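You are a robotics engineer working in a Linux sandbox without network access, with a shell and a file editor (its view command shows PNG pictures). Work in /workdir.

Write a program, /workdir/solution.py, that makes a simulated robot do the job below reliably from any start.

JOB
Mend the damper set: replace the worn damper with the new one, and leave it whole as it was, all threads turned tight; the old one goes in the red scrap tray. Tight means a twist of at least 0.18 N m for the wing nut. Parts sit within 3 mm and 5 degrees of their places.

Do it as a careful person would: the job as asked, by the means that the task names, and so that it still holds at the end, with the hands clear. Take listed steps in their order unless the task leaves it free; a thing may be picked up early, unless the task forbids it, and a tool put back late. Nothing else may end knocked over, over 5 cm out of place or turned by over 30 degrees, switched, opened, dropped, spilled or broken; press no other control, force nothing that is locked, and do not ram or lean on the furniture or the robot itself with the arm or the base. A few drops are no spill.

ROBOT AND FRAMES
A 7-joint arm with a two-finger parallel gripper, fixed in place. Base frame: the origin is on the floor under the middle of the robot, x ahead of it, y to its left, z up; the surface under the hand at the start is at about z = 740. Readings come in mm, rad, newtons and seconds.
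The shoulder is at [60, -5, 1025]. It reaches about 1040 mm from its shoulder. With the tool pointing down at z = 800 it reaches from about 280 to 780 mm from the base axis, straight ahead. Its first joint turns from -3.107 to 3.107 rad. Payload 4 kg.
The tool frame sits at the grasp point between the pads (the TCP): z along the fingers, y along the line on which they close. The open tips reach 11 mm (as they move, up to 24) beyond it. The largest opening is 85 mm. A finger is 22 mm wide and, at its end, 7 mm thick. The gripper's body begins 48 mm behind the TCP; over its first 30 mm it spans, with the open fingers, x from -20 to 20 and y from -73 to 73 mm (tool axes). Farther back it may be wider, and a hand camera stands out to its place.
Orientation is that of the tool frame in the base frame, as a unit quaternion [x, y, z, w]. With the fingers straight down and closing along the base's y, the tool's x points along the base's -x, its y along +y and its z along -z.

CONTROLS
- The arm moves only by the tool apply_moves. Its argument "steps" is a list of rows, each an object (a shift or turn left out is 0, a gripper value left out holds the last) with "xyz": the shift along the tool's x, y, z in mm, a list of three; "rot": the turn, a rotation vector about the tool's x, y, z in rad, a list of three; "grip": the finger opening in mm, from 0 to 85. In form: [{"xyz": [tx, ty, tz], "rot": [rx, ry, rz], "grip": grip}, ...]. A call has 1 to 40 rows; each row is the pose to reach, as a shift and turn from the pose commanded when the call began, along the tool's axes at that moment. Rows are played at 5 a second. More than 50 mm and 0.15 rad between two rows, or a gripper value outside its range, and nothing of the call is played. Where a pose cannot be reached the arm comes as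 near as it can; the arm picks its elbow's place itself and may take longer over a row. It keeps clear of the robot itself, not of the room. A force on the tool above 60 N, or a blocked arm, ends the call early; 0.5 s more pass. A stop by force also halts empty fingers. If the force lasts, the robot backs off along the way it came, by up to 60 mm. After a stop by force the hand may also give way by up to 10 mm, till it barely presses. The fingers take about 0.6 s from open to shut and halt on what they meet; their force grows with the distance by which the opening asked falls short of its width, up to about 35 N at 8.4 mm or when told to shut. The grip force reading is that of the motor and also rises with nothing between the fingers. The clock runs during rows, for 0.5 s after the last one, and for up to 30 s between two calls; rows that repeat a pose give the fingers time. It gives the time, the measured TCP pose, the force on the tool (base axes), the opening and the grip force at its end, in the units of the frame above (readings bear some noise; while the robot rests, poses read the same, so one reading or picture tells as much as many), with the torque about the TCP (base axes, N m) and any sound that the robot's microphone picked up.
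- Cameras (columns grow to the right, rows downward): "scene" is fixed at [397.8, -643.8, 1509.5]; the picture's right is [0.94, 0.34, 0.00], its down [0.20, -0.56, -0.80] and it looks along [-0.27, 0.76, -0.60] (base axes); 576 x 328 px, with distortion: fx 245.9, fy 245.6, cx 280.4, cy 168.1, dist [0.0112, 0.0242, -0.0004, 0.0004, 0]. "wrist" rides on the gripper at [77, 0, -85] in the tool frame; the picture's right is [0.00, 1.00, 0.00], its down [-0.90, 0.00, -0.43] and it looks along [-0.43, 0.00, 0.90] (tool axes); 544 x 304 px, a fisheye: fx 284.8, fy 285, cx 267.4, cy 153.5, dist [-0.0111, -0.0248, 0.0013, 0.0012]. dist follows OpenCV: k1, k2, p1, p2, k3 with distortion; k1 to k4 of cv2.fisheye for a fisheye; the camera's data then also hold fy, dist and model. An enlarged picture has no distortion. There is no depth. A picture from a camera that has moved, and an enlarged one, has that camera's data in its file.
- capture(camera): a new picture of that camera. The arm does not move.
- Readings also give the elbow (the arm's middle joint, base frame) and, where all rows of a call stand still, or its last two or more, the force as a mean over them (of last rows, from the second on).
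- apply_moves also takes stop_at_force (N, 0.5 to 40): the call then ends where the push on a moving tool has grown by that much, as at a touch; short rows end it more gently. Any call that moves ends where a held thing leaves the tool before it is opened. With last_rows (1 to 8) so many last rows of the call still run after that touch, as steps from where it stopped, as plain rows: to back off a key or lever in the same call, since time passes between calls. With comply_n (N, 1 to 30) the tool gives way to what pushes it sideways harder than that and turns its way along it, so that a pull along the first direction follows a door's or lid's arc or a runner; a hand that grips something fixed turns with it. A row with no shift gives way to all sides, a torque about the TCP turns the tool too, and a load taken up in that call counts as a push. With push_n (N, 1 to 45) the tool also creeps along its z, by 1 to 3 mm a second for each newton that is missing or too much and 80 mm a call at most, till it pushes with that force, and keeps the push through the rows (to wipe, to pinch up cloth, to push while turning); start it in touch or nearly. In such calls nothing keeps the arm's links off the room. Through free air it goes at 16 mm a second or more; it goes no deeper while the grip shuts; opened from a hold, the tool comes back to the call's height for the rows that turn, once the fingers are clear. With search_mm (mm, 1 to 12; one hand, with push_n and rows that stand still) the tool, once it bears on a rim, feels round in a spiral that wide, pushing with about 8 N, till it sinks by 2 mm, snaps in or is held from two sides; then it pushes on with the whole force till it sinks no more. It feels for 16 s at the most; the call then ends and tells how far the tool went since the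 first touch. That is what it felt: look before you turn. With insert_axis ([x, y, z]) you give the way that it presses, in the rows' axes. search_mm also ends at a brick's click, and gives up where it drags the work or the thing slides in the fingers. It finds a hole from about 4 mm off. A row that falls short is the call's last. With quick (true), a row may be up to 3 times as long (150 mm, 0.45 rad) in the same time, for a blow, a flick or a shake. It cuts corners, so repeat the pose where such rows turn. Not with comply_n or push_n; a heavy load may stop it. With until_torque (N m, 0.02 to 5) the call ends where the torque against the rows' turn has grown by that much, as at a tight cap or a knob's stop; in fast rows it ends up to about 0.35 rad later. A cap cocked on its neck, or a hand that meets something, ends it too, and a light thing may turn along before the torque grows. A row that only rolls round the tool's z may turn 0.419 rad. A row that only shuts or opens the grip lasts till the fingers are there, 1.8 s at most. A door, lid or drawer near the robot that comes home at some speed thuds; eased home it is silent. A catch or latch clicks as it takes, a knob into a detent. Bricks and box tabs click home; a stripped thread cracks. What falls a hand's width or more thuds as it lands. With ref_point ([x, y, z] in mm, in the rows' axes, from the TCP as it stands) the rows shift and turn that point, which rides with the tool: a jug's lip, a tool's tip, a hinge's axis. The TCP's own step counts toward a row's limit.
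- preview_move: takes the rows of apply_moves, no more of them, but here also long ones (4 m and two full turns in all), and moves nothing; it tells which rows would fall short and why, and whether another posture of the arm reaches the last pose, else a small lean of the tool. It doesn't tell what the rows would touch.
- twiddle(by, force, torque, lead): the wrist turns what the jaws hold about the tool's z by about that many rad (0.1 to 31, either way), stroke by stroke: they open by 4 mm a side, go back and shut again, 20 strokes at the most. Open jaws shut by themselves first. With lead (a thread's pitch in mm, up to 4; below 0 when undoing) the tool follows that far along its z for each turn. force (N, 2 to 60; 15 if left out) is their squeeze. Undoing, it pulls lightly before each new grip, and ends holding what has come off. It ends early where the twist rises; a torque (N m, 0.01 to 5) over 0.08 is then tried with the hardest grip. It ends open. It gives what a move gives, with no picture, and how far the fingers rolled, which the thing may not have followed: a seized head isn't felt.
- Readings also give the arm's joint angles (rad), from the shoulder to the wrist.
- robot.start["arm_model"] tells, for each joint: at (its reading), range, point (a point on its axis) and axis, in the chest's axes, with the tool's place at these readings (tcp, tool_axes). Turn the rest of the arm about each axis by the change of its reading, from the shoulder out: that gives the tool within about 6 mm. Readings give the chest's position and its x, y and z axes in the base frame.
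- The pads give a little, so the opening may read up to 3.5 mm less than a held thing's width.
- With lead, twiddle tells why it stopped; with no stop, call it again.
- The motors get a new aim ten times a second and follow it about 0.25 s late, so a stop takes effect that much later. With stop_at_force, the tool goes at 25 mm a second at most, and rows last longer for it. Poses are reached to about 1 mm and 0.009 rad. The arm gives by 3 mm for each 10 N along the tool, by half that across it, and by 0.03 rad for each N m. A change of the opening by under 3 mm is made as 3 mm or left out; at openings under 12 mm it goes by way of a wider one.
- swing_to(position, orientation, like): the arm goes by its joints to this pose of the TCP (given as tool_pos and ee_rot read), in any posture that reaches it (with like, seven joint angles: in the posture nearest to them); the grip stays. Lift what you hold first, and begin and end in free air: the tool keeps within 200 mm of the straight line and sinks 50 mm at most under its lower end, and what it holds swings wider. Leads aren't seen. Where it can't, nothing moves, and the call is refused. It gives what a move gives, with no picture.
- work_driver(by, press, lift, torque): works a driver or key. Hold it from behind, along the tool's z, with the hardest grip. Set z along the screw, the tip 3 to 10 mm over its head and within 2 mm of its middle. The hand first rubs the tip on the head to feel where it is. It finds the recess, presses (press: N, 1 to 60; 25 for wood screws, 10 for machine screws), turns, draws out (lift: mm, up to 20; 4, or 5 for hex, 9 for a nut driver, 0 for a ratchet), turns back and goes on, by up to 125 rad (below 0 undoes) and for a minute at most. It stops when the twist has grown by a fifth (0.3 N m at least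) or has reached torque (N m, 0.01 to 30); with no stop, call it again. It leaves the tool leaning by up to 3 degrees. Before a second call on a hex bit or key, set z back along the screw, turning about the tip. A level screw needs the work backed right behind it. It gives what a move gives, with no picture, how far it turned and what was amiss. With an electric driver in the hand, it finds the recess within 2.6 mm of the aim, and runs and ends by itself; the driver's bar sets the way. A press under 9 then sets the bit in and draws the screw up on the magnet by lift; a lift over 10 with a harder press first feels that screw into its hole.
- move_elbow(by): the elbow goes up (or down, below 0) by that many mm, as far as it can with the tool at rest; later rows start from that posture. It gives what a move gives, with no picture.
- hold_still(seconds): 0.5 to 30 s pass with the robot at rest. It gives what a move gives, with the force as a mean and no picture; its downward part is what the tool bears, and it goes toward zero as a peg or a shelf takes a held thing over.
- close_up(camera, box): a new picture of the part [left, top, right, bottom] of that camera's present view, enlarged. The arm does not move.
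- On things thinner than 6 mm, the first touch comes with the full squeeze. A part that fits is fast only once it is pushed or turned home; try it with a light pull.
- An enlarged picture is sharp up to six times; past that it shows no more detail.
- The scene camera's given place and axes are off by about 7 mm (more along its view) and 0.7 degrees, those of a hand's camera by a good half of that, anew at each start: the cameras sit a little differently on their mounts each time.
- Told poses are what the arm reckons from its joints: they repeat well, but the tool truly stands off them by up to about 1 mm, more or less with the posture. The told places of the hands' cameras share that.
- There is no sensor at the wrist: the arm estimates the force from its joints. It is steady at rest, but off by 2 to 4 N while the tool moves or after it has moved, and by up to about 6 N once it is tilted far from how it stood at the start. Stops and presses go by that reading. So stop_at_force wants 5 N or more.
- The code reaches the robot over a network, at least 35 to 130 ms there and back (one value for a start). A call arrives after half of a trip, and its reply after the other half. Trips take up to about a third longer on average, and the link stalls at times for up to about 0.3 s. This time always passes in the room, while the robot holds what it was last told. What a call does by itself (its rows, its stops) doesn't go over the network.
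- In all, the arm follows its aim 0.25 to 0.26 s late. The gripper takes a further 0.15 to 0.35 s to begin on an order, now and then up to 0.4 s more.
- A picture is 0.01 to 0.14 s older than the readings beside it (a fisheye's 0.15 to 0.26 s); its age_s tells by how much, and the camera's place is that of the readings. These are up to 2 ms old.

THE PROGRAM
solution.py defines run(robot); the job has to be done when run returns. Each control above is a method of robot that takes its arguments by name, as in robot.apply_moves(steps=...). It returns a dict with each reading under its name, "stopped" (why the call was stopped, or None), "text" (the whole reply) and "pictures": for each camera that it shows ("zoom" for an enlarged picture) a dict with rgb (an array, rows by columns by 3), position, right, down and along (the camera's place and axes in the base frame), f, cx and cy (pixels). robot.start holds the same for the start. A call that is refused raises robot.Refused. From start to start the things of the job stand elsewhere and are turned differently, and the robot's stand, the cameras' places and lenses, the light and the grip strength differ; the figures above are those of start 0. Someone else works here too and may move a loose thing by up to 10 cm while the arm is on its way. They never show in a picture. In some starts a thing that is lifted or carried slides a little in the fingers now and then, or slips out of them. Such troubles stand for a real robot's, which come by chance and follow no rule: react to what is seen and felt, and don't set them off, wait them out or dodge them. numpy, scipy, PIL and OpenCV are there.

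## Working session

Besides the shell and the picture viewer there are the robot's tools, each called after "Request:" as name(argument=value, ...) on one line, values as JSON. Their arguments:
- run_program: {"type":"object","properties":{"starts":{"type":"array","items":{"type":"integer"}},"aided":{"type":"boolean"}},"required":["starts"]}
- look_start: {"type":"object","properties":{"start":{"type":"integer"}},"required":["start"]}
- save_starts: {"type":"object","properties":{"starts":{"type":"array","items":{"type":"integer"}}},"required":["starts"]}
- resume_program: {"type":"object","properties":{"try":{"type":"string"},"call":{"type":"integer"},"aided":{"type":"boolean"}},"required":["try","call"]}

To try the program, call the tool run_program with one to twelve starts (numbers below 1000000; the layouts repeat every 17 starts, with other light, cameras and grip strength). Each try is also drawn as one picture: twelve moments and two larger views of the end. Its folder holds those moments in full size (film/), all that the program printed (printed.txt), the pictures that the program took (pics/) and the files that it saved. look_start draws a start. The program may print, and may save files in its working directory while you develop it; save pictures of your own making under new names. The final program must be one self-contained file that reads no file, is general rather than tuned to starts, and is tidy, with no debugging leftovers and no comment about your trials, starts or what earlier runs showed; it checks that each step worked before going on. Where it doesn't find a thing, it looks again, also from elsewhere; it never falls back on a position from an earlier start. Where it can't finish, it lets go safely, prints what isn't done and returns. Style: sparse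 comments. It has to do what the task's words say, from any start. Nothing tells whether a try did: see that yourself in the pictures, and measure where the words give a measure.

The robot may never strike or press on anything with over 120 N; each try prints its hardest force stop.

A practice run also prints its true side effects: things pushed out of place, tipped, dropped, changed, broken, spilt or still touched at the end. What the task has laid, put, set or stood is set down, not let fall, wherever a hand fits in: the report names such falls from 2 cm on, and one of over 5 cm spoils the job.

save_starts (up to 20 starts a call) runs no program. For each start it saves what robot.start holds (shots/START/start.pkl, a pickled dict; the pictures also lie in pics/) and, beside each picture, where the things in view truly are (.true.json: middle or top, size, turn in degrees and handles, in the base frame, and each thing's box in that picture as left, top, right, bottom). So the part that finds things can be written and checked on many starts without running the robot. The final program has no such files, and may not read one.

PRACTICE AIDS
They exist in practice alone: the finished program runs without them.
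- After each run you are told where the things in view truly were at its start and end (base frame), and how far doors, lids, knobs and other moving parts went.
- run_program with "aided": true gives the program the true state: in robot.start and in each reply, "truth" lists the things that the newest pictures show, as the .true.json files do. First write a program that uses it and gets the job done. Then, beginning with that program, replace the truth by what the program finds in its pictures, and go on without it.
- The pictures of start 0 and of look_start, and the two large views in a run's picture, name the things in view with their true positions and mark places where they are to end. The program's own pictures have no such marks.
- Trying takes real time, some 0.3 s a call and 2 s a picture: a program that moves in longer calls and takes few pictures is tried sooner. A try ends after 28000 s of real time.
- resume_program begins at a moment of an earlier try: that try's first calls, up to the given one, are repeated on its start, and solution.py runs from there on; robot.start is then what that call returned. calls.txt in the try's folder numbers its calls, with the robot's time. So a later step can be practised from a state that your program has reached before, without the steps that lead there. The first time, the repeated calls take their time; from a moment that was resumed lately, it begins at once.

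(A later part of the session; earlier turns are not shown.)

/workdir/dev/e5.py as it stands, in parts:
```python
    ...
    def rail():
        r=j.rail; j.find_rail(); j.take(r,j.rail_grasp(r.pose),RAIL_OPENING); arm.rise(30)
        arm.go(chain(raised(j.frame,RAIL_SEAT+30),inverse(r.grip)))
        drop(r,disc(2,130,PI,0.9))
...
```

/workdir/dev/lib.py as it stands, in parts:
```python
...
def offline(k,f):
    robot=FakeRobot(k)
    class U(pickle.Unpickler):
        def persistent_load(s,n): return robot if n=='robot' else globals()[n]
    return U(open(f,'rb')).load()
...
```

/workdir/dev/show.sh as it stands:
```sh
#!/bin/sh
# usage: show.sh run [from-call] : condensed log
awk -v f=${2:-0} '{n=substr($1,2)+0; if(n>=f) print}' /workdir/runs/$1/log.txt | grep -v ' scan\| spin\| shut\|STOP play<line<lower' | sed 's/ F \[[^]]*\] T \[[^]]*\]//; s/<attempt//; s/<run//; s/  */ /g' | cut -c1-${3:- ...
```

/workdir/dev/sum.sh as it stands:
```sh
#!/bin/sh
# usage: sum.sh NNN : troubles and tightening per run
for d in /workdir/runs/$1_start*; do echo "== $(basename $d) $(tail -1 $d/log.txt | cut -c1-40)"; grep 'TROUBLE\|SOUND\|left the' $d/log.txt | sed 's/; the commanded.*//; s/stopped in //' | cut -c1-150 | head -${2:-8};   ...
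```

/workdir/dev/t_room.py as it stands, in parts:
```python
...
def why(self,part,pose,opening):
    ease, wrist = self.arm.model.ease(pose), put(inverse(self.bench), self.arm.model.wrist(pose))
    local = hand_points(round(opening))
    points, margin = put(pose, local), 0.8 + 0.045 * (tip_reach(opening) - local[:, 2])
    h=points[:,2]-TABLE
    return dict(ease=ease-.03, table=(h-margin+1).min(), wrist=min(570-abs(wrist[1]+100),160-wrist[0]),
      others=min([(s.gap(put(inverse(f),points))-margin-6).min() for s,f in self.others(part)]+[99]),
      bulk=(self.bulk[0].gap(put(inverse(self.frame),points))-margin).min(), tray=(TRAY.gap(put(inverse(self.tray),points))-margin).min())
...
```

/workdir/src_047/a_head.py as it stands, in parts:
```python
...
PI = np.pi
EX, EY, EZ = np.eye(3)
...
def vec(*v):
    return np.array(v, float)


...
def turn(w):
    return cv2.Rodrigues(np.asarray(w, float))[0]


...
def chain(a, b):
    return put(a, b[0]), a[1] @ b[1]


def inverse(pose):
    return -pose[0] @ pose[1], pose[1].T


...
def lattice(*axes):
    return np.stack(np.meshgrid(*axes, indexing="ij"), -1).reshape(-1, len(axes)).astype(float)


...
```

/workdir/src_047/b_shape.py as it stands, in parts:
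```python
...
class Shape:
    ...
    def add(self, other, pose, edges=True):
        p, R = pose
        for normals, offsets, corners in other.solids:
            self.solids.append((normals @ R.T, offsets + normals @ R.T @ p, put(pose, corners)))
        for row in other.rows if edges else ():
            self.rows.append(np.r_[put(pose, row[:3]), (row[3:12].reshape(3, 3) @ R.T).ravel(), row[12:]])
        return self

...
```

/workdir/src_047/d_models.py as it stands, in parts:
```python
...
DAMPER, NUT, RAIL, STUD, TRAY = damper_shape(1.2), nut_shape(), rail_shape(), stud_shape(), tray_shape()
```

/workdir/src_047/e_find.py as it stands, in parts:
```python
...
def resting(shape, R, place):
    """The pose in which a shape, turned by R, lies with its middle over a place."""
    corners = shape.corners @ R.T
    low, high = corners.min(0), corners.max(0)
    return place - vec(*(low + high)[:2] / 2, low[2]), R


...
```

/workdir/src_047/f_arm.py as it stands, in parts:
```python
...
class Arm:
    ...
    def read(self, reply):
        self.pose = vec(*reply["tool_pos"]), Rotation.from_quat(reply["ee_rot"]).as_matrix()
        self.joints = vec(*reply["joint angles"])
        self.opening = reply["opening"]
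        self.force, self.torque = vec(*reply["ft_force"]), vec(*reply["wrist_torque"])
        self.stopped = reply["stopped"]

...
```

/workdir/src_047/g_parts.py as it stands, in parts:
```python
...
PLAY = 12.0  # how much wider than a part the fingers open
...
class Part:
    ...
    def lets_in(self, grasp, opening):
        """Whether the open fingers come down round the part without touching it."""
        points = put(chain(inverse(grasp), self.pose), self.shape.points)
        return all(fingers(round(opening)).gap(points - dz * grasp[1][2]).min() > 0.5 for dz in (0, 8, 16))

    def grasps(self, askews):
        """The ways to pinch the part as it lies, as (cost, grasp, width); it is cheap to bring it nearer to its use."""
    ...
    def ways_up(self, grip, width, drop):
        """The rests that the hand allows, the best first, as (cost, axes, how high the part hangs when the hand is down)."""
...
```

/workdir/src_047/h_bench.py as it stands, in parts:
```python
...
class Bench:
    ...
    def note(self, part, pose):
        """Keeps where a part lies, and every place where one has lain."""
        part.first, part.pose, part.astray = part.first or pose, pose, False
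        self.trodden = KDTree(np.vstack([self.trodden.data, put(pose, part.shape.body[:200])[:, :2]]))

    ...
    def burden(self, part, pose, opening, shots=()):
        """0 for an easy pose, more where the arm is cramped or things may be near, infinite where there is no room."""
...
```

Request:
run_program(starts=[40,41,42,43,44,45,46,47], aided=true)

```text
start 40: the program ran to its end; ended at 1406 s after 839 calls; force stops 0; side effects: none; picture: runs/048_start40/film.png
truly, at the start (base frame, mm): damper middle [381.0, -580.0, 802.0], turned 180.0 degrees; damper middle [352.0, -580.0, 802.0], turned 180.0 degrees; damper middle [323.0, -580.0, 802.0], turned 180.0 degrees; new damper middle [77.0, -585.0, 751.0], turned -65.0 degrees; damper middle [265.0, -580.0, 802.0], turned 180.0 degrees; damper middle [236.0, -580.0, 802.0], turned 180.0 degrees; damper rail middle [310.0, -580.0, 848.0], turned -180.0 degrees; wing nut middle [418.0, -580.0, 865.0], turned -180.0 degrees; wing nut middle [202.0, -580.0, 865.0], turned -180.0 degrees; worn damper middle [294.0, -580.0, 802.0], turned 180.0 degrees; red scrap tray top [581.0, -560.0, 744.0], turned 28.0 degrees; bass key block middle [-57.0, -562.0, 784.0], turned -180.0 degrees; key slip middle [1.0, -590.0, 757.0], turned -90.0 degrees
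truly, at the end (base frame, mm): damper middle [381.0, -580.0, 802.0], turned 180.0 degrees; damper middle [352.0, -580.0, 802.0], turned 180.0 degrees; damper middle [323.0, -580.0, 802.0], turned 180.0 degrees; new damper middle [294.0, -580.0, 802.0], turned -180.0 degrees; damper middle [265.0, -580.0, 802.0], turned 180.0 degrees; damper middle [236.0, -580.0, 802.0], turned 180.0 degrees; damper rail middle [310.0, -581.0, 848.0], turned 180.0 degrees; wing nut middle [418.0, -580.0, 865.0], turned 142.0 degrees; wing nut middle [202.0, -580.0, 865.0], turned -62.0 degrees; worn damper middle [585.0, -562.0, 755.0], turned -78.0 degrees; red scrap tray top [581.0, -561.0, 744.0], turned 28.0 degrees; scrap tray middle [581.0, -561.0, 752.0], turned -152.0 degrees; leaflet middle [446.0, -897.0, 873.0], turned -172.0 degrees; damper stand middle [67.0, -667.0, 766.0], turned 156.0 degrees
The damper set is mended.

start 41: the program ran to its end; ended at 2938 s after 1924 calls; force stops 0; side effects: none; picture: runs/048_start41/film.png
truly, at the start (base frame, mm): damper middle [630.0, 382.0, 802.0], turned -90.0 degrees; damper middle [630.0, 353.0, 802.0], turned -90.0 degrees; damper middle [630.0, 324.0, 802.0], turned -90.0 degrees; new damper middle [531.0, 163.0, 751.0], turned 16.0 degrees; damper middle [630.0, 266.0, 802.0], turned -90.0 degrees; damper middle [630.0, 237.0, 802.0], turned -90.0 degrees; damper rail middle [630.0, 310.0, 848.0], turned -90.0 degrees; wing nut middle [630.0, 418.0, 865.0], turned -90.0 degrees; wing nut middle [630.0, 202.0, 865.0], turned -90.0 degrees; worn damper middle [630.0, 295.0, 802.0], turned -90.0 degrees; red scrap tray top [517.0, 552.0, 744.0], turned 70.0 degrees
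truly, at the end (base frame, mm): damper middle [630.0, 382.0, 802.0], turned -90.0 degrees; damper middle [630.0, 353.0, 802.0], turned -90.0 degrees; damper middle [630.0, 324.0, 802.0], turned -90.0 degrees; new damper middle [630.0, 295.0, 802.0], turned -90.0 degrees; damper middle [630.0, 266.0, 802.0], turned -90.0 degrees; damper middle [630.0, 237.0, 802.0], turned -90.0 degrees; damper rail middle [449.0, 309.0, 748.0], turned -89.0 degrees; wing nut middle [299.0, 458.0, 749.0], turned 135.0 degrees; wing nut middle [360.0, 309.0, 749.0], turned -68.0 degrees; worn damper middle [520.0, 548.0, 755.0], turned -19.0 degrees; red scrap tray top [519.0, 552.0, 744.0], turned 70.0 degrees; scrap tray middle [519.0, 552.0, 752.0], turned -110.0 degrees; damper stand middle [631.0, 62.0, 766.0], turned -105.0 degrees
Stopped, since the rail does not come to lie right. Not done: putting back the rail, tightening the first wing nut, tightening the second wing nut.

start 42: the program ran to its end; ended at 1334 s after 814 calls; force stops 0; side effects: none; picture: runs/048_start42/film.png
truly, at the start (base frame, mm): damper middle [680.0, 231.0, 802.0], turned -90.0 degrees; damper middle [680.0, 202.0, 802.0], turned -90.0 degrees; damper middle [680.0, 173.0, 802.0], turned -90.0 degrees; new damper middle [737.0, -10.0, 751.0], turned 74.0 degrees; damper middle [680.0, 115.0, 802.0], turned -90.0 degrees; damper middle [680.0, 86.0, 802.0], turned -90.0 degrees; damper rail middle [680.0, 160.0, 848.0], turned -90.0 degrees; wing nut middle [680.0, 268.0, 865.0], turned -90.0 degrees; wing nut middle [680.0, 52.0, 865.0], turned -90.0 degrees; worn damper middle [680.0, 144.0, 802.0], turned -90.0 degrees; red scrap tray top [718.0, 429.0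, 744.0], turned 87.0 degrees; damper stand middle [639.0, -59.0, 766.0], turned -127.0 degrees; bass key block middle [662.0, -207.0, 784.0], turned -90.0 degrees; key slip middle [690.0, -149.0, 757.0], turned 0.0 degrees
truly, at the end (base frame, mm): damper middle [680.0, 231.0, 802.0], turned -90.0 degrees; damper middle [680.0, 202.0, 802.0], turned -90.0 degrees; damper middle [680.0, 173.0, 802.0], turned -90.0 degrees; new damper middle [680.0, 144.0, 802.0], turned -90.0 degrees; damper middle [680.0, 115.0, 802.0], turned -90.0 degrees; damper middle [680.0, 86.0, 802.0], turned -90.0 degrees; damper rail middle [680.0, 160.0, 848.0], turned -90.0 degrees; wing nut middle [680.0, 268.0, 865.0], turned -102.0 degrees; wing nut middle [680.0, 52.0, 865.0], turned 49.0 degrees; worn damper middle [718.0, 426.0, 755.0], turned -19.0 degrees; red scrap tray top [718.0, 429.0, 744.0], turned 87.0 degrees; scrap tray middle [718.0, 429.0, 752.0], turned -93.0 degrees; leaflet middle [962.0, 113.0, 873.0], turned -92.0 degrees; damper stand middle [639.0, -59.0, 766.0], turned -127.0 degrees
The damper set is mended.

start 43: the program ran to its end; ended at 1500 s after 985 calls; force stops 0; side effects: none; picture: runs/048_start43/film.png
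truly, at the start (base frame, mm): damper middle [580.0, 182.0, 802.0], turned -90.0 degrees; damper middle [580.0, 153.0, 802.0], turned -90.0 degrees; damper middle [580.0, 124.0, 802.0], turned -90.0 degrees; new damper middle [642.0, -96.0, 751.0], turned -109.0 degrees; damper middle [580.0, 66.0, 802.0], turned -90.0 degrees; damper middle [580.0, 37.0, 802.0], turned -90.0 degrees; damper rail middle [580.0, 110.0, 848.0], turned -90.0 degrees; wing nut middle [580.0, 218.0, 865.0], turned -90.0 degrees; wing nut middle [580.0, 2.0, 865.0], turned -90.0 degrees; worn damper middle [580.0, 95.0, 802.0], turned -90.0 degrees; red scrap tray top [461.0, 351.0, 744.0], turned 95.0 degrees
truly, at the end (base frame, mm): damper middle [580.0, 182.0, 802.0], turned -90.0 degrees; damper middle [580.0, 153.0, 802.0], turned -90.0 degrees; damper middle [580.0, 124.0, 802.0], turned -90.0 degrees; new damper middle [580.0, 94.0, 802.0], turned -90.0 degrees; damper middle [580.0, 66.0, 802.0], turned -90.0 degrees; damper middle [580.0, 37.0, 802.0], turned -90.0 degrees; damper rail middle [581.0, 110.0, 848.0], turned -90.0 degrees; wing nut middle [580.0, 218.0, 865.0], turned -130.0 degrees; wing nut middle [580.0, 2.0, 865.0], turned 178.0 degrees; worn damper middle [467.0, 344.0, 755.0], turned -45.0 degrees; red scrap tray top [462.0, 350.0, 744.0], turned 95.0 degrees; scrap tray middle [462.0, 350.0, 752.0], turned -85.0 degrees; leaflet middle [869.0, 86.0, 873.0], turned -93.0 degrees; damper stand middle [502.0, -118.0, 766.0], turned -80.0 degrees
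The damper set is mended.

start 44: the program ran to its end; ended at 1526 s after 902 calls; force stops 0; side effects: none; picture: runs/048_start44/film.png
truly, at the start (base frame, mm): damper middle [680.0, 232.0, 802.0], turned -90.0 degrees; damper middle [680.0, 203.0, 802.0], turned -90.0 degrees; damper middle [680.0, 174.0, 802.0], turned -90.0 degrees; new damper middle [681.0, -52.0, 751.0], turned 73.0 degrees; damper middle [680.0, 116.0, 802.0], turned -90.0 degrees; damper middle [680.0, 87.0, 802.0], turned -90.0 degrees; damper rail middle [680.0, 160.0, 848.0], turned -90.0 degrees; wing nut middle [680.0, 52.0, 865.0], turned -90.0 degrees; worn damper middle [680.0, 145.0, 802.0], turned -90.0 degrees; red scrap tray top [695.0, 423.0, 744.0], turned 109.0 degrees
truly, at the end (base frame, mm): damper middle [680.0, 232.0, 802.0], turned -90.0 degrees; damper middle [680.0, 203.0, 802.0], turned -90.0 degrees; damper middle [680.0, 174.0, 802.0], turned -90.0 degrees; new damper middle [680.0, 145.0, 802.0], turned -90.0 degrees; damper middle [680.0, 116.0, 802.0], turned -90.0 degrees; damper middle [680.0, 87.0, 802.0], turned -90.0 degrees; damper rail middle [680.0, 160.0, 848.0], turned -90.0 degrees; wing nut middle [680.0, 268.0, 865.0], turned -122.0 degrees; wing nut middle [680.0, 52.0, 865.0], turned 60.0 degrees; worn damper middle [695.0, 418.0, 755.0], turned -22.0 degrees; red scrap tray top [696.0, 423.0, 744.0], turned 109.0 degrees; scrap tray middle [696.0, 423.0, 752.0], turned -71.0 degrees; leaflet middle [929.0, 119.0, 873.0], turned -96.0 degrees; damper stand middle [610.0, -49.0, 766.0], turned -117.0 degrees
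The damper set is mended.

start 45: the program ran to its end; ended at 1390 s after 886 calls; force stops 0; side effects: none; picture: runs/048_start45/film.png
truly, at the start (base frame, mm): damper middle [630.0, 331.0, 802.0], turned -90.0 degrees; damper middle [630.0, 302.0, 802.0], turned -90.0 degrees; damper middle [630.0, 273.0, 802.0], turned -90.0 degrees; new damper middle [521.0, 57.0, 751.0], turned -20.0 degrees; damper middle [630.0, 215.0, 802.0], turned -90.0 degrees; damper middle [630.0, 186.0, 802.0], turned -90.0 degrees; damper rail middle [630.0, 260.0, 848.0], turned -90.0 degrees; wing nut middle [630.0, 368.0, 865.0], turned -90.0 degrees; wing nut middle [630.0, 152.0, 865.0], turned -90.0 degrees; worn damper middle [630.0, 244.0, 802.0], turned -90.0 degrees; red scrap tray top [578.0, 517.0, 744.0], turned 77.0 degrees
truly, at the end (base frame, mm): damper middle [630.0, 331.0, 802.0], turned -90.0 degrees; damper middle [630.0, 302.0, 802.0], turned -90.0 degrees; damper middle [630.0, 273.0, 802.0], turned -90.0 degrees; new damper middle [630.0, 244.0, 802.0], turned -90.0 degrees; damper middle [630.0, 215.0, 802.0], turned -90.0 degrees; damper middle [630.0, 186.0, 802.0], turned -90.0 degrees; damper rail middle [630.0, 260.0, 848.0], turned -90.0 degrees; wing nut middle [630.0, 368.0, 865.0], turned -129.0 degrees; wing nut middle [630.0, 152.0, 865.0], turned -118.0 degrees; worn damper middle [581.0, 514.0, 755.0], turned -22.0 degrees; red scrap tray top [580.0, 517.0, 744.0], turned 77.0 degrees; scrap tray middle [580.0, 517.0, 752.0], turned -103.0 degrees; leaflet middle [915.0, 274.0, 873.0], turned -94.0 degrees; damper stand middle [625.0, 72.0, 766.0], turned -85.0 degrees
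The damper set is mended.

start 46: the program ran to its end; ended at 1313 s after 830 calls; force stops 0; side effects: none; picture: runs/048_start46/film.png
truly, at the start (base frame, mm): damper middle [644.0, -247.0, 802.0], turned -135.0 degrees; damper middle [624.0, -267.0, 802.0], turned -135.0 degrees; damper middle [603.0, -288.0, 802.0], turned -135.0 degrees; new damper middle [415.0, -394.0, 751.0], turned 15.0 degrees; damper middle [562.0, -329.0, 802.0], turned -135.0 degrees; damper middle [542.0, -349.0, 802.0], turned -135.0 degrees; damper rail middle [594.0, -297.0, 848.0], turned -135.0 degrees; wing nut middle [670.0, -221.0, 865.0], turned -135.0 degrees; wing nut middle [518.0, -373.0, 865.0], turned -135.0 degrees; worn damper middle [583.0, -308.0, 802.0], turned -135.0 degrees; red scrap tray top [789.0, -82.0, 744.0], turned 22.0 degrees
truly, at the end (base frame, mm): damper middle [644.0, -247.0, 802.0], turned -135.0 degrees; damper middle [624.0, -267.0, 802.0], turned -135.0 degrees; damper middle [603.0, -288.0, 802.0], turned -135.0 degrees; new damper middle [583.0, -308.0, 802.0], turned -135.0 degrees; damper middle [562.0, -329.0, 802.0], turned -135.0 degrees; damper middle [542.0, -349.0, 802.0], turned -135.0 degrees; damper rail middle [594.0, -297.0, 848.0], turned -135.0 degrees; wing nut middle [670.0, -221.0, 865.0], turned -179.0 degrees; wing nut middle [518.0, -373.0, 865.0], turned 175.0 degrees; worn damper middle [798.0, -84.0, 755.0], turned -67.0 degrees; red scrap tray top [790.0, -83.0, 744.0], turned 22.0 degrees; scrap tray middle [790.0, -83.0, 752.0], turned -158.0 degrees; leaflet middle [911.0, -429.0, 873.0], turned -127.0 degrees; damper stand middle [453.0, -461.0, 766.0], turned -113.0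 degrees
The damper set is mended.

start 47: the program ran to its end; ended at 1484 s after 874 calls; force stops 0; side effects: none; picture: runs/048_start47/film.png
truly, at the start (base frame, mm): damper middle [680.0, 232.0, 802.0], turned -90.0 degrees; damper middle [680.0, 203.0, 802.0], turned -90.0 degrees; damper middle [680.0, 174.0, 802.0], turned -90.0 degrees; new damper middle [578.0, 1.0, 751.0], turned 150.0 degrees; damper middle [680.0, 116.0, 802.0], turned -90.0 degrees; damper middle [680.0, 87.0, 802.0], turned -90.0 degrees; damper rail middle [680.0, 160.0, 848.0], turned -90.0 degrees; wing nut middle [680.0, 268.0, 865.0], turned -90.0 degrees; wing nut middle [680.0, 52.0, 865.0], turned -90.0 degrees; worn damper middle [680.0, 145.0, 802.0], turned -90.0 degrees; red scrap tray top [550.0, 392.0, 744.0], turned 108.0 degrees
truly, at the end (base frame, mm): damper middle [680.0, 232.0, 802.0], turned -90.0 degrees; damper middle [680.0, 203.0, 802.0], turned -90.0 degrees; damper middle [680.0, 174.0, 802.0], turned -90.0 degrees; new damper middle [680.0, 145.0, 802.0], turned -90.0 degrees; damper middle [680.0, 116.0, 802.0], turned -90.0 degrees; damper middle [680.0, 87.0, 802.0], turned -90.0 degrees; damper rail middle [680.0, 160.0, 848.0], turned -90.0 degrees; wing nut middle [680.0, 268.0, 865.0], turned -112.0 degrees; wing nut middle [680.0, 52.0, 865.0], turned 56.0 degrees; worn damper middle [554.0, 391.0, 755.0], turned -66.0 degrees; red scrap tray top [551.0, 391.0, 744.0], turned 108.0 degrees; scrap tray middle [551.0, 391.0, 752.0], turned -72.0 degrees; leaflet middle [986.0, 264.0, 873.0], turned -95.0 degrees; damper stand middle [768.0, -73.0, 766.0], turned -122.0 degrees
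The damper set is mended.
```

```bash
cd /workdir; dev/sum.sh 048 6; dev/show.sh 048_start41 0 200 | grep 'STEP\|TROUBLE\|found\|hold\|way \|SHOVE\|spot\|STOP\|LOCATED\|BARE' | grep -v 'TROUBLE attempt' | cut -c1-150 | head -70
```

```text
== 048_start40 [838 1404s] STEP <lambda> []
0.66] 0.0 0.27] 0.28 0.77] -0.01 damper [294.0, -580.0, 802.0] -180.0 0
== 048_start41 [1923 2935s] STEP <lambda> []
[142 229s] STOP play<go<lay row 33: the held thing left the tool
[142 229s] TROUBLE check_hold<play<go<lay a part slipped out of the fingers
[142 229s] TROUBLE attempt<run<run a part slipped out of the fingers
[588 976s] STOP play<line<rise row 3: the held thing left the tool
[588 976s] TROUBLE check_hold<play<line<rise a part slipped out of the fingers
[588 976s] TROUBLE attempt<run<run a part slipped out of the fingers
damper [630.0, 295.0, 802.0] -90.0 0
== 048_start42 [813 1332s] STEP <lambda> []
] 0.03 0.38] -0.14 damper [680.0, 144.0, 802.0] -90.0 0
== 048_start43 [984 1498s] STEP <lambda> []
[604 924s] TROUBLE rail_back<attempt<run<run the rail does not go over its studs
[604 924s] TROUBLE attempt<run<run the rail does not go over its studs
[669 1006s] TROUBLE rail_back<attempt<run<run the rail does not go over its studs
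[669 1006s] TROUBLE attempt<run<run the rail does not go over its studs
] 0.0 ] 0.05 0.43] 0.04 0.95] -0.06 0.26] -0.08 0.53] -0.02 damper [580.0, 94.0, 802.0] -90.0 1
== 048_start44 [901 1523s] STEP <lambda> []
[581 981s] TROUBLE reach_for<take<fetch<rail_back the rail is not where it was
[581 981s] TROUBLE attempt<run<run the rail is not where it was
0.69] 0.22 ] 0.07 ] 0.03 damper [680.0, 145.0, 802.0] -90.0 1
== 048_start45 [885 1388s] STEP <lambda> []
[561 866s] STOP play<line<rise row 3: the held thing left the tool
[561 866s] TROUBLE check_hold<play<line<rise a part slipped out of the fingers
[561 866s] TROUBLE attempt<run<run a part slipped out of the fingers
0.54] 0.07 0.25] 0.12 0.71] 0.11 damper [630.0, 244.0, 802.0] -90.0 1
== 048_start46 [829 1312s] STEP <lambda> []
0.47] -0.09 0.44] 0.09 0.59] -0.03 damper [583.0, -308.0, 802.0] -135.0 1
== 048_start47 [873 1482s] STEP <lambda> []
[130 209s] STOP play<go<lay row 22: the held thing left the tool
[130 209s] TROUBLE check_hold<play<go<lay a part slipped out of the fingers
[130 209s] TROUBLE attempt<run<run a part slipped out of the fingers
0.33] -0.15 0.44] -0.02 damper [680.0, 145.0, 802.0] -90.0 1
[0 0s] STEP prepare []
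[8 13s] fit spot_set<find_set<prepare SET [3] 0.55 [635.7 309.7 741.5] up[0.01 0. 1. ] hd0 d [3.7 1.7 1.5] [ 0.1 -0.4 0.3]
[8 13s] fit spot_set<find_set<prepare SET [3] 0.62 [635.8 309.3 740.9] up[0.01 0. 1. ] hd0 d [ 0.1 -0.4 -0.7] [ 0.2 -0.1 0.1]
[8 13s] fit spot_set<find_set<prepare SET [3] 0.4 [635.6 309.4 740.8] up[-0. -0.01 1. ] hd-180 d [-0.1 -0.3 -0.7] [ 0.4 -0.5 -0. ]
[55 86s] STEP ready_damper []
[71 114s] found new damper [509.8 156.4 756.4] up[-0. 1. -0.02] hd-74
[76 122s] spot new damper [331. 399. 740.] [-300. 90. 0.]
[87 138s] hold take<pick_up<lay_ready new damper 54.0 tool z [-0. 0. -1.]
[90 140s] way new damper [312.1 399.4 752.6] up[ 0. 0.76 -0.65] hd-101 tool z [ 0.64 -0.13 -0.76]
[117 184s] found new damper [311.4 398.1 753.1] up[ 0. 0.74 -0.67] hd-101
[137 218s] hold take<pick_up<lay_ready new damper 54.0 tool z [-0.78 0.15 -0.61]
[140 220s] way new damper [327.8 401.6 751.6] up[ 0. -0.8 -0.6] hd45 tool z [-0.54 0.55 -0.64]
[142 229s] STOP play<go<lay stopped in row 33: the held thing left the tool; the commanded pose is now the measured one
[142 229s] TROUBLE check_hold<play<go<lay a part slipped out of the fingers
[187 302s] LOCATED new damper [487.6 411.4 747.2] up[-0. -1. -0.01] hd43
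[187 302s] found new damper [487.6 411.4 747.2] up[-0. -1. -0.01] hd43
[187 302s] STEP nut_off [0]
[198 339s] spot wing nut [361. 309. 740.] [-270. 0. 0.]
[288 490s] hold unscrew<nut_off wing nut 13.0 tool z [ 0. -0. -1.]
[295 498s] way wing nut [361. 308.8 740. ] up[0. 0. 1.] hd113 tool z [-0. -0.01 -1. ]
[309 519s] STEP nut_off [1]
[324 548s] spot wing nut [301. 459. 740.] [-330. 150. 0.]
[408 709s] hold unscrew<nut_off wing nut 13.0 tool z [-0. 0. -1.]
[415 715s] way wing nut [300.5 458.7 740. ] up[0. 0. 1.] hd135 tool z [-0. 0.01 -1. ]
[428 736s] STEP rail_off []
[434 746s] spot rail [451. 189. 740.] [-180. -120. 0.]
[446 761s] hold take<rail_off rail 18.0 tool z [ 0. -0. -1.]
[449 765s] way rail [451.3 189.1 740. ] up[0. 0. 1.] hd0 tool z [-0. 0. -1.]
[463 785s] STEP worn_out []
[492 830s] hold take<draw_out<worn_out worn damper 54.0 tool z [-0. 0.56 -0.83]
[495 835s] way worn damper [502.8 555.4 760.6] up[ 0. -0.87 0.49] hd68 tool z [ 0.41 -0.16 -0.9 ]
[516 864s] STEP new_in []
[529 886s] found new damper [487.6 411.3 747.3] up[-0.01 -1. -0.01] hd42
[541 903s] hold take<fetch<new_in new damper 54.0 tool z [ 0.54 -0.6 -0.6 ]
[568 944s] STEP rail_back []
[575 956s] found rail [451.5 188.7 740.5] up[ 0. -0. 1.] hd0
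[587 974s] hold take<fetch<rail_back rail 18.0 tool z [ 0. 0. -1.]
[588 976s] STOP play<line<rise stopped in row 3: the held thing left the tool; the commanded pose is now the measured one
[588 976s] TROUBLE check_hold<play<line<rise a part slipped out of the fingers
[640 1062s] LOCATED rail [449.6 188.3 740.4] up[-0.02 0. 1. ] hd-178
[640 1062s] found rail [449.6 188.3 740.4] up[ 0.02 -0. 1. ] hd2
[652 1082s] hold take<fetch<rail_back rail 18.0 tool z [-0. 0. -1.]
[657 1088s] STOP play<go<rail_back stopped in row 7: the held thing left the tool; the commanded pose is now the measured one
[657 1088s] TROUBLE check_hold<play<go<rail_back a part slipped out of the fingers
[706 1169s] LOCATED rail [366.2 239.2 756.1] up[-0.03 0. -1. ] hd-20
[706 1169s] found rail [366.2 239.2 756.1] up[ 0.03 -0. -1. ] hd160
[709 1180s] spot rail [451. 309. 740.] [-180. 0. 0.]
[718 1194s] hold take<pick_up<lay_ready rail 18.4 tool z [-0.31 0.12 -0.94]
[721 1197s] way rail [444. 309.1 757.3] up[-0.83 0. -0.56] hd-180 tool z [ 0.68 -0.02 -0.74]
[794 1316s] LOCATED rail [438. 309.2 749.6] up[1. 0. 0.] hd149
[794 1316s] found rail [438. 309.2 749.6] up[-1. -0. 0.] hd-31
[805 1335s] hold take<pick_up<lay_ready rail 15.8 tool z [ 0. -0. -1.]
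[808 1338s] way rail [442.9 309.1 748.9] up[-1. 0. 0.] hd0 tool z [-0. -0. -1.]
[831 1370s] found rail [443.2 308.1 749.5] up[-1. -0. 0.] hd-54
[841 1386s] hold take<pick_up<lay_ready rail 15.8 tool z [ 0. 0. -1.]
[844 1388s] way rail [442.9 309.1 748.9] up[-1. 0. 0.] hd0 tool z [ 0. -0. -1.]
[867 1420s] found rail [443.2 308.2 749.7] up[-1. -0. 0.] hd-47
[878 1436s] hold take<pick_up<lay_ready rail 15.8 tool z [ 0.01 0.01 -1. ]
[881 1439s] way rail [442.9 309.1 748.9] up[-1. 0. 0.] hd0 tool z [ 0. 0.01 -1. ]
[904 1471s] found rail [443.6 309. 749.6] up[-1. -0. 0.] hd-48
[907 1476s] spot rail [451. 309. 740.] [-180. 0. 0.]
[918 1491s] hold take<pick_up<lay_ready rail 15.8 tool z [-0. -0. -1.]
[921 1494s] way rail [442.9 309.1 748.9] up[-1. 0. 0.] hd0 tool z [-0.01 -0. -1. ]
[946 1529s] found rail [443.4 308.3 749.7] up[-1. -0. 0.] hd-29
[950 1535s] spot rail [451. 309. 740.] [-180. 0. 0.]
[960 1549s] hold take<pick_up<lay_ready rail 15.8 tool z [ 0. 0. -1.]
[963 1552s] way rail [442.9 309.1 748.9] up[-1. 0. 0.] hd0 tool z [ 0. 0. -1.]
[964 1553s] STOP play<line<go stopped in row 4: the held thing left the tool; the commanded pose is now the measured one
[964 1553s] TROUBLE check_hold<play<line<go a part slipped out of the fingers
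[1016 1637s] LOCATED rail [440.5 324.3 749.8] up[1. 0. 0.01] hd169
```

View /workdir/runs/048_start41/film.png

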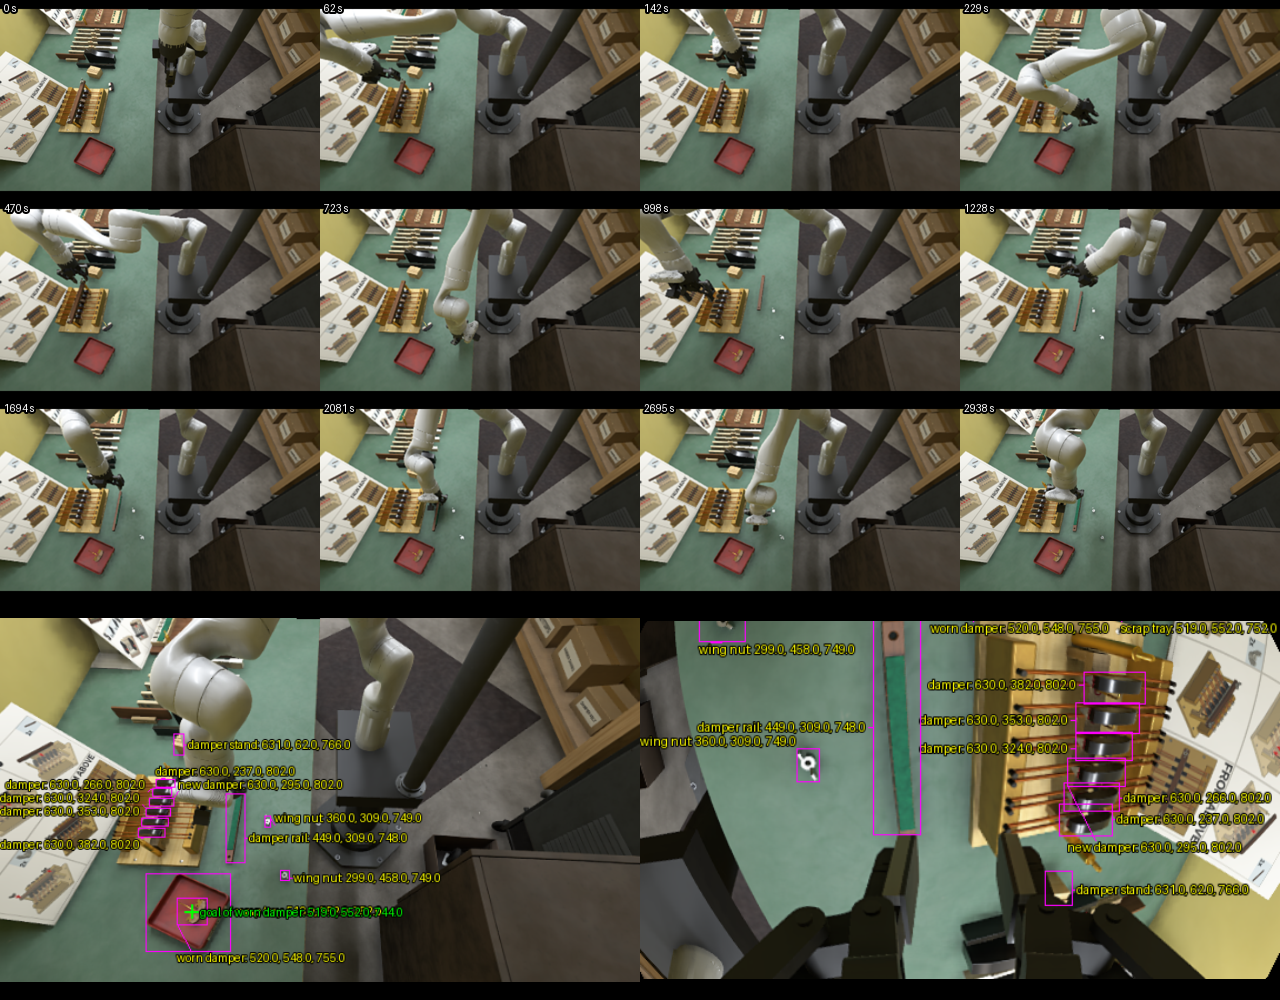

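```bash
cd /workdir && dev/show.sh 048_start41 1016 200 | grep 'TROUBLE\|found\|hold\|way \|SHOVE\|spot \|LOCATED\|BARE' | grep -v 'TROUBLE attempt\|LOCATED' | cut -c1-130 | head -60; ls runs/048_start41/state*; cat dev/t_room.py | head -30; ls shots
```

```text
[1016 1637s] found rail [440.5 324.3 749.8] up[-1. -0. 0.01] hd-11
[1019 1648s] spot rail [451. 309. 740.] [-180. 0. 0.]
[1028 1662s] hold take<pick_up<lay_ready rail 15.8 tool z [ 0.01 0. -1. ]
[1031 1664s] way rail [442.9 309.1 748.9] up[-1. 0. 0.] hd0 tool z [-0. 0. -1.]
[1054 1696s] found rail [443. 308.6 749.7] up[-1. -0. 0.] hd-56
[1064 1712s] hold take<pick_up<lay_ready rail 15.8 tool z [ 0. -0. -1.]
[1067 1714s] way rail [442.9 309.1 748.9] up[-1. 0. 0.] hd0 tool z [-0. 0. -1.]
[1090 1746s] found rail [443.4 308.9 749.7] up[-1. -0. 0.] hd-40
[1101 1763s] hold take<pick_up<lay_ready rail 15.8 tool z [ 0. -0.01 -1. ]
[1104 1766s] way rail [442.9 309.1 748.9] up[-1. 0. 0.] hd0 tool z [ 0. -0.01 -1. ]
[1128 1800s] found rail [442.9 308.7 749.8] up[-1. -0. 0.] hd-52
[1139 1817s] hold take<pick_up<lay_ready rail 15.8 tool z [ 0. 0.01 -1. ]
[1142 1820s] way rail [442.9 309.1 748.9] up[-1. 0. 0.] hd0 tool z [ 0. 0.01 -1. ]
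[1164 1851s] found rail [443.9 309.5 749.7] up[-1. -0. 0.] hd-51
[1167 1856s] spot rail [451. 309. 740.] [-180. 0. 0.]
[1179 1873s] hold take<pick_up<lay_ready rail 15.8 tool z [-0. -0. -1.]
[1182 1875s] way rail [442.9 309.1 748.9] up[-1. 0. 0.] hd0 tool z [-0. -0. -1.]
[1204 1906s] found rail [444. 308.4 749.7] up[-1. -0. 0.] hd-26
[1207 1911s] spot rail [451. 309. 740.] [-180. 0. 0.]
[1218 1926s] hold take<pick_up<lay_ready rail 15.8 tool z [ 0. -0.01 -1. ]
[1221 1928s] way rail [442.9 309.1 748.9] up[-1. 0. 0.] hd0 tool z [-0. -0.01 -1. ]
[1245 1964s] found rail [443.4 308.3 749.6] up[-1. -0. 0.] hd-47
[1248 1969s] spot rail [451. 309. 740.] [-180. 0. 0.]
[1259 1984s] hold take<pick_up<lay_ready rail 15.8 tool z [ 0. -0. -1.]
[1262 1986s] way rail [442.9 309.1 748.9] up[-1. 0. 0.] hd0 tool z [-0. -0. -1.]
[1275 2004s] TROUBLE lay_ready<fetch<rail_back the rail does not come to lie right
[1284 2018s] found rail [443.5 314.7 749.6] up[-1. -0. 0.] hd-55
[1295 2035s] hold take<pick_up<lay_ready rail 15.8 tool z [ 0.01 -0. -1. ]
[1298 2037s] way rail [442.9 309.1 748.9] up[-1. 0. 0.] hd0 tool z [ 0. 0. -1.]
[1320 2068s] found rail [443.3 309.2 749.8] up[-1. -0. 0.] hd-38
[1331 2086s] hold take<pick_up<lay_ready rail 15.8 tool z [ 0. 0. -1.]
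[1334 2088s] way rail [442.9 309.1 748.9] up[-1. 0. 0.] hd0 tool z [-0. 0. -1.]
[1358 2123s] found rail [442.7 309.5 749.8] up[-1. -0. 0.] hd-38
[1370 2141s] hold take<pick_up<lay_ready rail 15.8 tool z [ 0.01 -0.01 -1. ]
[1373 2143s] way rail [442.9 309.1 748.9] up[-1. 0. 0.] hd0 tool z [ 0. -0.01 -1. ]
[1396 2175s] found rail [442.8 308.6 749.7] up[-1. -0. 0.] hd-36
[1408 2194s] hold take<pick_up<lay_ready rail 15.8 tool z [ 0. 0. -1.]
[1411 2197s] way rail [442.9 309.1 748.9] up[-1. 0. 0.] hd0 tool z [-0. 0. -1.]
[1436 2230s] found rail [442.9 308.5 749.5] up[-1. -0. 0.] hd-57
[1439 2235s] spot rail [451. 309. 740.] [-180. 0. 0.]
[1450 2250s] hold take<pick_up<lay_ready rail 15.8 tool z [ 0. 0.01 -1. ]
[1453 2252s] way rail [442.9 309.1 748.9] up[-1. 0. 0.] hd0 tool z [-0. 0.01 -1. ]
[1477 2286s] found rail [443.3 309.5 749.8] up[-1. -0. 0.] hd-57
[1480 2292s] spot rail [451. 309. 740.] [-180. 0. 0.]
[1493 2309s] hold take<pick_up<lay_ready rail 15.8 tool z [-0. -0. -1.]
[1496 2311s] way rail [442.9 309.1 748.9] up[-1. 0. 0.] hd0 tool z [-0. 0. -1.]
[1518 2342s] found rail [442.7 308.6 749.7] up[-1. -0. 0.] hd-37
[1521 2347s] spot rail [451. 309. 740.] [-180. 0. 0.]
[1533 2363s] hold take<pick_up<lay_ready rail 15.8 tool z [ 0. -0. -1.]
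[1536 2366s] way rail [442.9 309.1 748.9] up[-1. 0. 0.] hd0 tool z [-0.01 -0. -1. ]
[1549 2384s] TROUBLE lay_ready<fetch<rail_back the rail does not come to lie right
[1558 2398s] found rail [442.9 309.5 749.6] up[-1. -0. 0.] hd-22
[1569 2415s] hold take<pick_up<lay_ready rail 15.8 tool z [ 0.01 -0. -1. ]
[1572 2418s] way rail [442.9 309.1 748.9] up[-1. 0. 0.] hd0 tool z [ 0. -0. -1.]
[1594 2448s] found rail [442. 308.5 749.7] up[-1. -0. 0.] hd-27
[1606 2467s] hold take<pick_up<lay_ready rail 15.8 tool z [ 0. -0. -1.]
[1609 2469s] way rail [442.9 309.1 748.9] up[-1. 0. 0.] hd0 tool z [ 0. 0. -1.]
[1610 2471s] TROUBLE check_hold<play<line<go a part slipped out of the fingers
[1665 2561s] found rail [457.4 266. 756.3] up[ 0.03 0. -1. ] hd171
[1669 2573s] spot rail [451. 309. 740.] [-180. 0. 0.]
runs/048_start41/state_new_in_568.pickle
runs/048_start41/state_nut_off0_309.pickle
runs/048_start41/state_nut_off1_428.pickle
runs/048_start41/state_prepare_55.pickle
runs/048_start41/state_rail_off_463.pickle
runs/048_start41/state_ready_damper_187.pickle
runs/048_start41/state_worn_out_516.pickle
exec(open('/workdir/dev/lib.py').read())
from collections import Counter
def why(self,part,pose,opening):
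    ease, wrist = self.arm.model.ease(pose), put(inverse(self.bench), self.arm.model.wrist(pose))
    local = hand_points(round(opening))
    points, margin = put(pose, local), 0.8 + 0.045 * (tip_reach(opening) - local[:, 2])
    h=points[:,2]-TABLE
    return dict(ease=ease-.03, table=(h-margin+1).min(), wrist=min(570-abs(wrist[1]+100),160-wrist[0]),
      others=min([(s.gap(put(inverse(f),points))-margin-6).min() for s,f in self.others(part)]+[99]),
      bulk=(self.bulk[0].gap(put(inverse(self.frame),points))-margin).min(), tray=(TRAY.gap(put(inverse(self.tray),points))-margin).min())
def upg(job):
    job.parts=(*job.nuts,job.rail,job.new,job.worn)
    for p in job.parts: p.first=getattr(p,'first',None)
    return job
def case(run,k,st,get,n):
    job=upg(offline(k,glob.glob(f'/workdir/runs/{run}/state_{st}*')[0])); part=get(job)
    f=[f for f in fit_of(run,n) if 'any_fit' in f[1]][-1]; job.note(part,f[4][0]); return job,part
if __name__=='__main__':
  for a in (('037_start36',2,'nut_on0',lambda j:j.nuts[1],187),('037_start37',3,'worn_out',lambda j:j.new,106)):
    job,part=case(*a)
    for play in (12,5):
        G=list(part.grasps(np.vstack([lattice([0],part.leans,[0]),ASKEW])))
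        L=[g for g in G if part.lets_in(g[1],g[2]+play)]
        W=[(min(w.values()),w,g) for g in L for w in [why(job,part,g[1],g[2]+play)]]
        W.sort(key=lambda x:-x[0]); print(a[0],play,len(G),len(L),Counter(g[2] for g in L))
        for m,w,g in W[:4]: print('  ',g[2],round(g[0],1),g[1][1][:,2],{k:round(float(v),1) for k,v in w.items()})
0
1
10
1000
11
12
123456
13
14
15
16
17
18
19
2
20
21
22
23
24
25
26
27
28
29
3
30
31
32
33
4
5
5000
6
7
8
9
```

```bash
cd /workdir && cat > dev/t_rail.py <<'EOF'
exec(open('/workdir/dev/t_room.py').read().split("if __name__")[0])
job=offline(7,glob.glob('/workdir/runs/048_start41/state_new_in*')[0]); rail=job.rail
job.note(rail,resting(RAIL,turn(PI/2*EY),vec(451,309,740))); print(rail.pose)
G=sorted(rail.grasps(lattice([0],rail.leans,[0])),key=lambda g:g[0])
seen=set()
for c,g,w in G:
    key=(round(g[1][0,2],2),round(g[1][1,2],2))
    if key in seen: continue
    seen.add(key)
    grip=chain(inverse(g),rail.pose)
    print(round(c,2),g[0],g[1][:,2],w,rail.lets_in(g,w+PLAY),round(job.burden(rail,g,w+PLAY),2),[(round(a,1),b[2],round(h,1)) for a,b,h in rail.ways_up(grip,w,3)[:2]],{k:round(float(v),1) for k,v in why(job,rail,g,w+PLAY).items()})
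EOF
python3 dev/t_rail.py; grep -n -A12 'def grasps' src_027/g_parts.py | head -30
```

```text
(array([443. , 309. , 748.9]), array([[ 0.,  0.,  1.],
       [ 0.,  1.,  0.],
       [-1.,  0.,  0.]]))
-0.3 [458.36 271.   772.69] [-0.3   0.   -0.96] 16.0 True inf [(np.float64(0.1), array([-0.56,  0.  ,  0.83]), np.float64(0.0)), (np.float64(0.4), array([-0.48,  0.  ,  0.88]), np.float64(1.7))] {'ease': 0.8, 'table': 4.3, 'wrist': 241.3, 'others': 35.6, 'bulk': -7.8, 'tray': 106.9}
-0.1 [458.36 343.45 772.42] [-0.3   0.14 -0.94] 16.0 True inf [(np.float64(0.3), array([-0.56,  0.  ,  0.83]), np.float64(0.9)), (np.float64(0.6), array([-0.48,  0.  ,  0.88]), np.float64(2.6))] {'ease': 0.8, 'table': 2.7, 'wrist': 241.2, 'others': 45.7, 'bulk': -8.0, 'tray': 86.5}
-0.1 [458.36 274.55 772.42] [-0.3  -0.14 -0.94] 16.0 True inf [(np.float64(0.3), array([-0.56,  0.  ,  0.83]), np.float64(0.9)), (np.float64(0.6), array([-0.48,  0.  ,  0.88]), np.float64(2.6))] {'ease': 0.7, 'table': 2.7, 'wrist': 241.1, 'others': 33.4, 'bulk': -7.8, 'tray': 91.1}
0.13 [458.36 278.03 771.99] [-0.3  -0.28 -0.91] 16.0 True inf [(np.float64(0.5), array([-0.56,  0.  ,  0.83]), np.float64(1.7)), (np.float64(2.4), array([-1.,  0.,  0.]), np.float64(0.0))] {'ease': 0.6, 'table': 1.6, 'wrist': 241.0, 'others': 35.6, 'bulk': -11.0, 'tray': 77.8}
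0.13 [458.36 339.97 771.99] [-0.3   0.28 -0.91] 16.0 True inf [(np.float64(0.5), array([-0.56,  0.  ,  0.83]), np.float64(1.7)), (np.float64(2.4), array([-1.,  0.,  0.]), np.float64(0.0))] {'ease': 0.7, 'table': 1.6, 'wrist': 241.3, 'others': 45.1, 'bulk': -11.0, 'tray': 96.5}
0.88 [451.  271.  767.8] [ 0.  0. -1.] 16.0 True 0.0 [(np.float64(2.4), array([-1.,  0.,  0.]), np.float64(0.0)), (np.float64(2.7), array([-0.97,  0.  , -0.23]), np.float64(0.0))] {'ease': 0.4, 'table': 4.7, 'wrist': 340.1, 'others': 23.2, 'bulk': 10.8, 'tray': 119.0}
0.9 [451.   268.18 767.59] [ 0.    0.15 -0.99] 16.0 True 0.12 [(np.float64(2.4), array([-1.,  0.,  0.]), np.float64(0.0)), (np.float64(2.7), array([-0.97,  0.  , -0.23]), np.float64(0.0))] {'ease': 0.3, 'table': 3.1, 'wrist': 340.2, 'others': 21.5, 'bulk': 10.4, 'tray': 137.4}
0.9 [451.   273.82 767.59] [ 0.   -0.15 -0.99] 16.0 True 0.0 [(np.float64(2.4), array([-1.,  0.,  0.]), np.float64(0.0)), (np.float64(2.7), array([-0.97,  0.  , -0.23]), np.float64(0.0))] {'ease': 0.6, 'table': 3.1, 'wrist': 339.9, 'others': 25.0, 'bulk': 10.5, 'tray': 102.7}
1.0 [451.   341.41 767.48] [ 0.    0.3  -0.96] 16.0 True 0.22 [(np.float64(2.4), array([-1.,  0.,  0.]), np.float64(0.0)), (np.float64(2.9), array([-0.97,  0.  , -0.23]), np.float64(0.9))] {'ease': 0.2, 'table': 2.2, 'wrist': 340.1, 'others': 31.9, 'bulk': 10.2, 'tray': 99.4}
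1.0 [451.   276.59 767.48] [ 0.   -0.3  -0.96] 16.0 True 0.0 [(np.float64(2.4), array([-1.,  0.,  0.]), np.float64(0.0)), (np.float64(2.9), array([-0.97,  0.  , -0.23]), np.float64(0.9))] {'ease': 0.7, 'table': 2.2, 'wrist': 339.8, 'others': 21.6, 'bulk': 10.2, 'tray': 88.8}
1.16 [451.   262.78 767.71] [ 0.    0.43 -0.9 ] 16.0 True 0.16 [(np.float64(2.5), array([-1.,  0.,  0.]), np.float64(0.0)), (np.float64(3.0), array([-0.97,  0.  , -0.23]), np.float64(0.9))] {'ease': 0.3, 'table': 2.1, 'wrist': 340.5, 'others': 31.7, 'bulk': 10.0, 'tray': 178.7}
1.16 [451.   279.22 767.71] [ 0.   -0.43 -0.9 ] 16.0 True 0.0 [(np.float64(2.5), array([-1.,  0.,  0.]), np.float64(0.0)), (np.float64(3.0), array([-0.97,  0.  , -0.23]), np.float64(0.9))] {'ease': 0.8, 'table': 2.1, 'wrist': 339.7, 'others': 23.4, 'bulk': 9.9, 'tray': 76.3}
1.83 [445.41 271.   770.01] [ 0.3   0.   -0.96] 16.0 True 0.77 [(np.float64(2.4), array([-1.,  0.,  0.]), np.float64(0.0)), (np.float64(2.7), array([-0.97,  0.  , -0.23]), np.float64(0.0))] {'ease': 0.1, 'table': 1.6, 'wrist': 437.1, 'others': 15.9, 'bulk': 33.5, 'tray': 130.9}
1.93 [445.41 344.3  771.34] [ 0.3   0.14 -0.94] 16.0 True inf [(np.float64(2.4), array([-1.,  0.,  0.]), np.float64(0.0)), (np.float64(2.7), array([-0.97,  0.  , -0.23]), np.float64(0.0))] {'ease': -0.0, 'table': 1.6, 'wrist': 437.0, 'others': 25.4, 'bulk': 33.3, 'tray': 87.9}
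1.93 [445.41 273.7  771.34] [ 0.3  -0.14 -0.94] 16.0 True 0.12 [(np.float64(2.4), array([-1.,  0.,  0.]), np.float64(0.0)), (np.float64(2.7), array([-0.97,  0.  , -0.23]), np.float64(0.0))] {'ease': 0.3, 'table': 1.6, 'wrist': 437.0, 'others': 16.5, 'bulk': 33.5, 'tray': 114.8}
2.04 [445.41 341.66 771.99] [ 0.3   0.28 -0.91] 16.0 True inf [(np.float64(2.4), array([-1.,  0.,  0.]), np.float64(0.0)), (np.float64(2.7), array([-0.97,  0.  , -0.23]), np.float64(0.0))] {'ease': -0.4, 'table': 1.6, 'wrist': 437.2, 'others': 23.5, 'bulk': 33.3, 'tray': 102.0}
2.04 [445.41 276.34 771.99] [ 0.3  -0.28 -0.91] 16.0 True 0.0 [(np.float64(2.4), array([-1.,  0.,  0.]), np.float64(0.0)), (np.float64(2.7), array([-0.97,  0.  , -0.23]), np.float64(0.0))] {'ease': 0.5, 'table': 1.6, 'wrist': 415.1, 'others': 14.9, 'bulk': 33.4, 'tray': 101.1}
2.17 [445.41 263.15 771.95] [ 0.3   0.42 -0.86] 16.0 True inf [(np.float64(2.5), array([-1.,  0.,  0.]), np.float64(0.0)), (np.float64(2.8), array([-0.97,  0.  , -0.23]), np.float64(0.0))] {'ease': -0.1, 'table': 1.6, 'wrist': 437.5, 'others': 22.4, 'bulk': 33.6, 'tray': 188.5}
2.17 [456.59 278.85 771.95] [-0.3  -0.42 -0.86] 16.0 True inf [(np.float64(2.5), array([-1.,  0.,  0.]), np.float64(0.0)), (np.float64(3.0), array([-0.97,  0.  , -0.23]), np.float64(0.4))] {'ease': 0.4, 'table': 1.6, 'wrist': 242.6, 'others': 36.0, 'bulk': -10.1, 'tray': 65.8}
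2.17 [445.41 354.85 771.95] [ 0.3  -0.42 -0.86] 16.0 True 0.0 [(np.float64(2.5), array([-1.,  0.,  0.]), np.float64(0.0)), (np.float64(2.8), array([-0.97,  0.  , -0.23]), np.float64(0.0))] {'ease': 0.8, 'table': 1.6, 'wrist': 295.4, 'others': 30.7, 'bulk': 33.2, 'tray': 35.6}
2.17 [456.59 263.15 771.95] [-0.3   0.42 -0.86] 16.0 True inf [(np.float64(2.5), array([-1.,  0.,  0.]), np.float64(0.0)), (np.float64(3.0), array([-0.97,  0.  , -0.23]), np.float64(0.4))] {'ease': 0.7, 'table': 1.6, 'wrist': 243.4, 'others': 36.5, 'bulk': -9.9, 'tray': 163.3}grep: src_027/g_parts.py: No such file or directory
```

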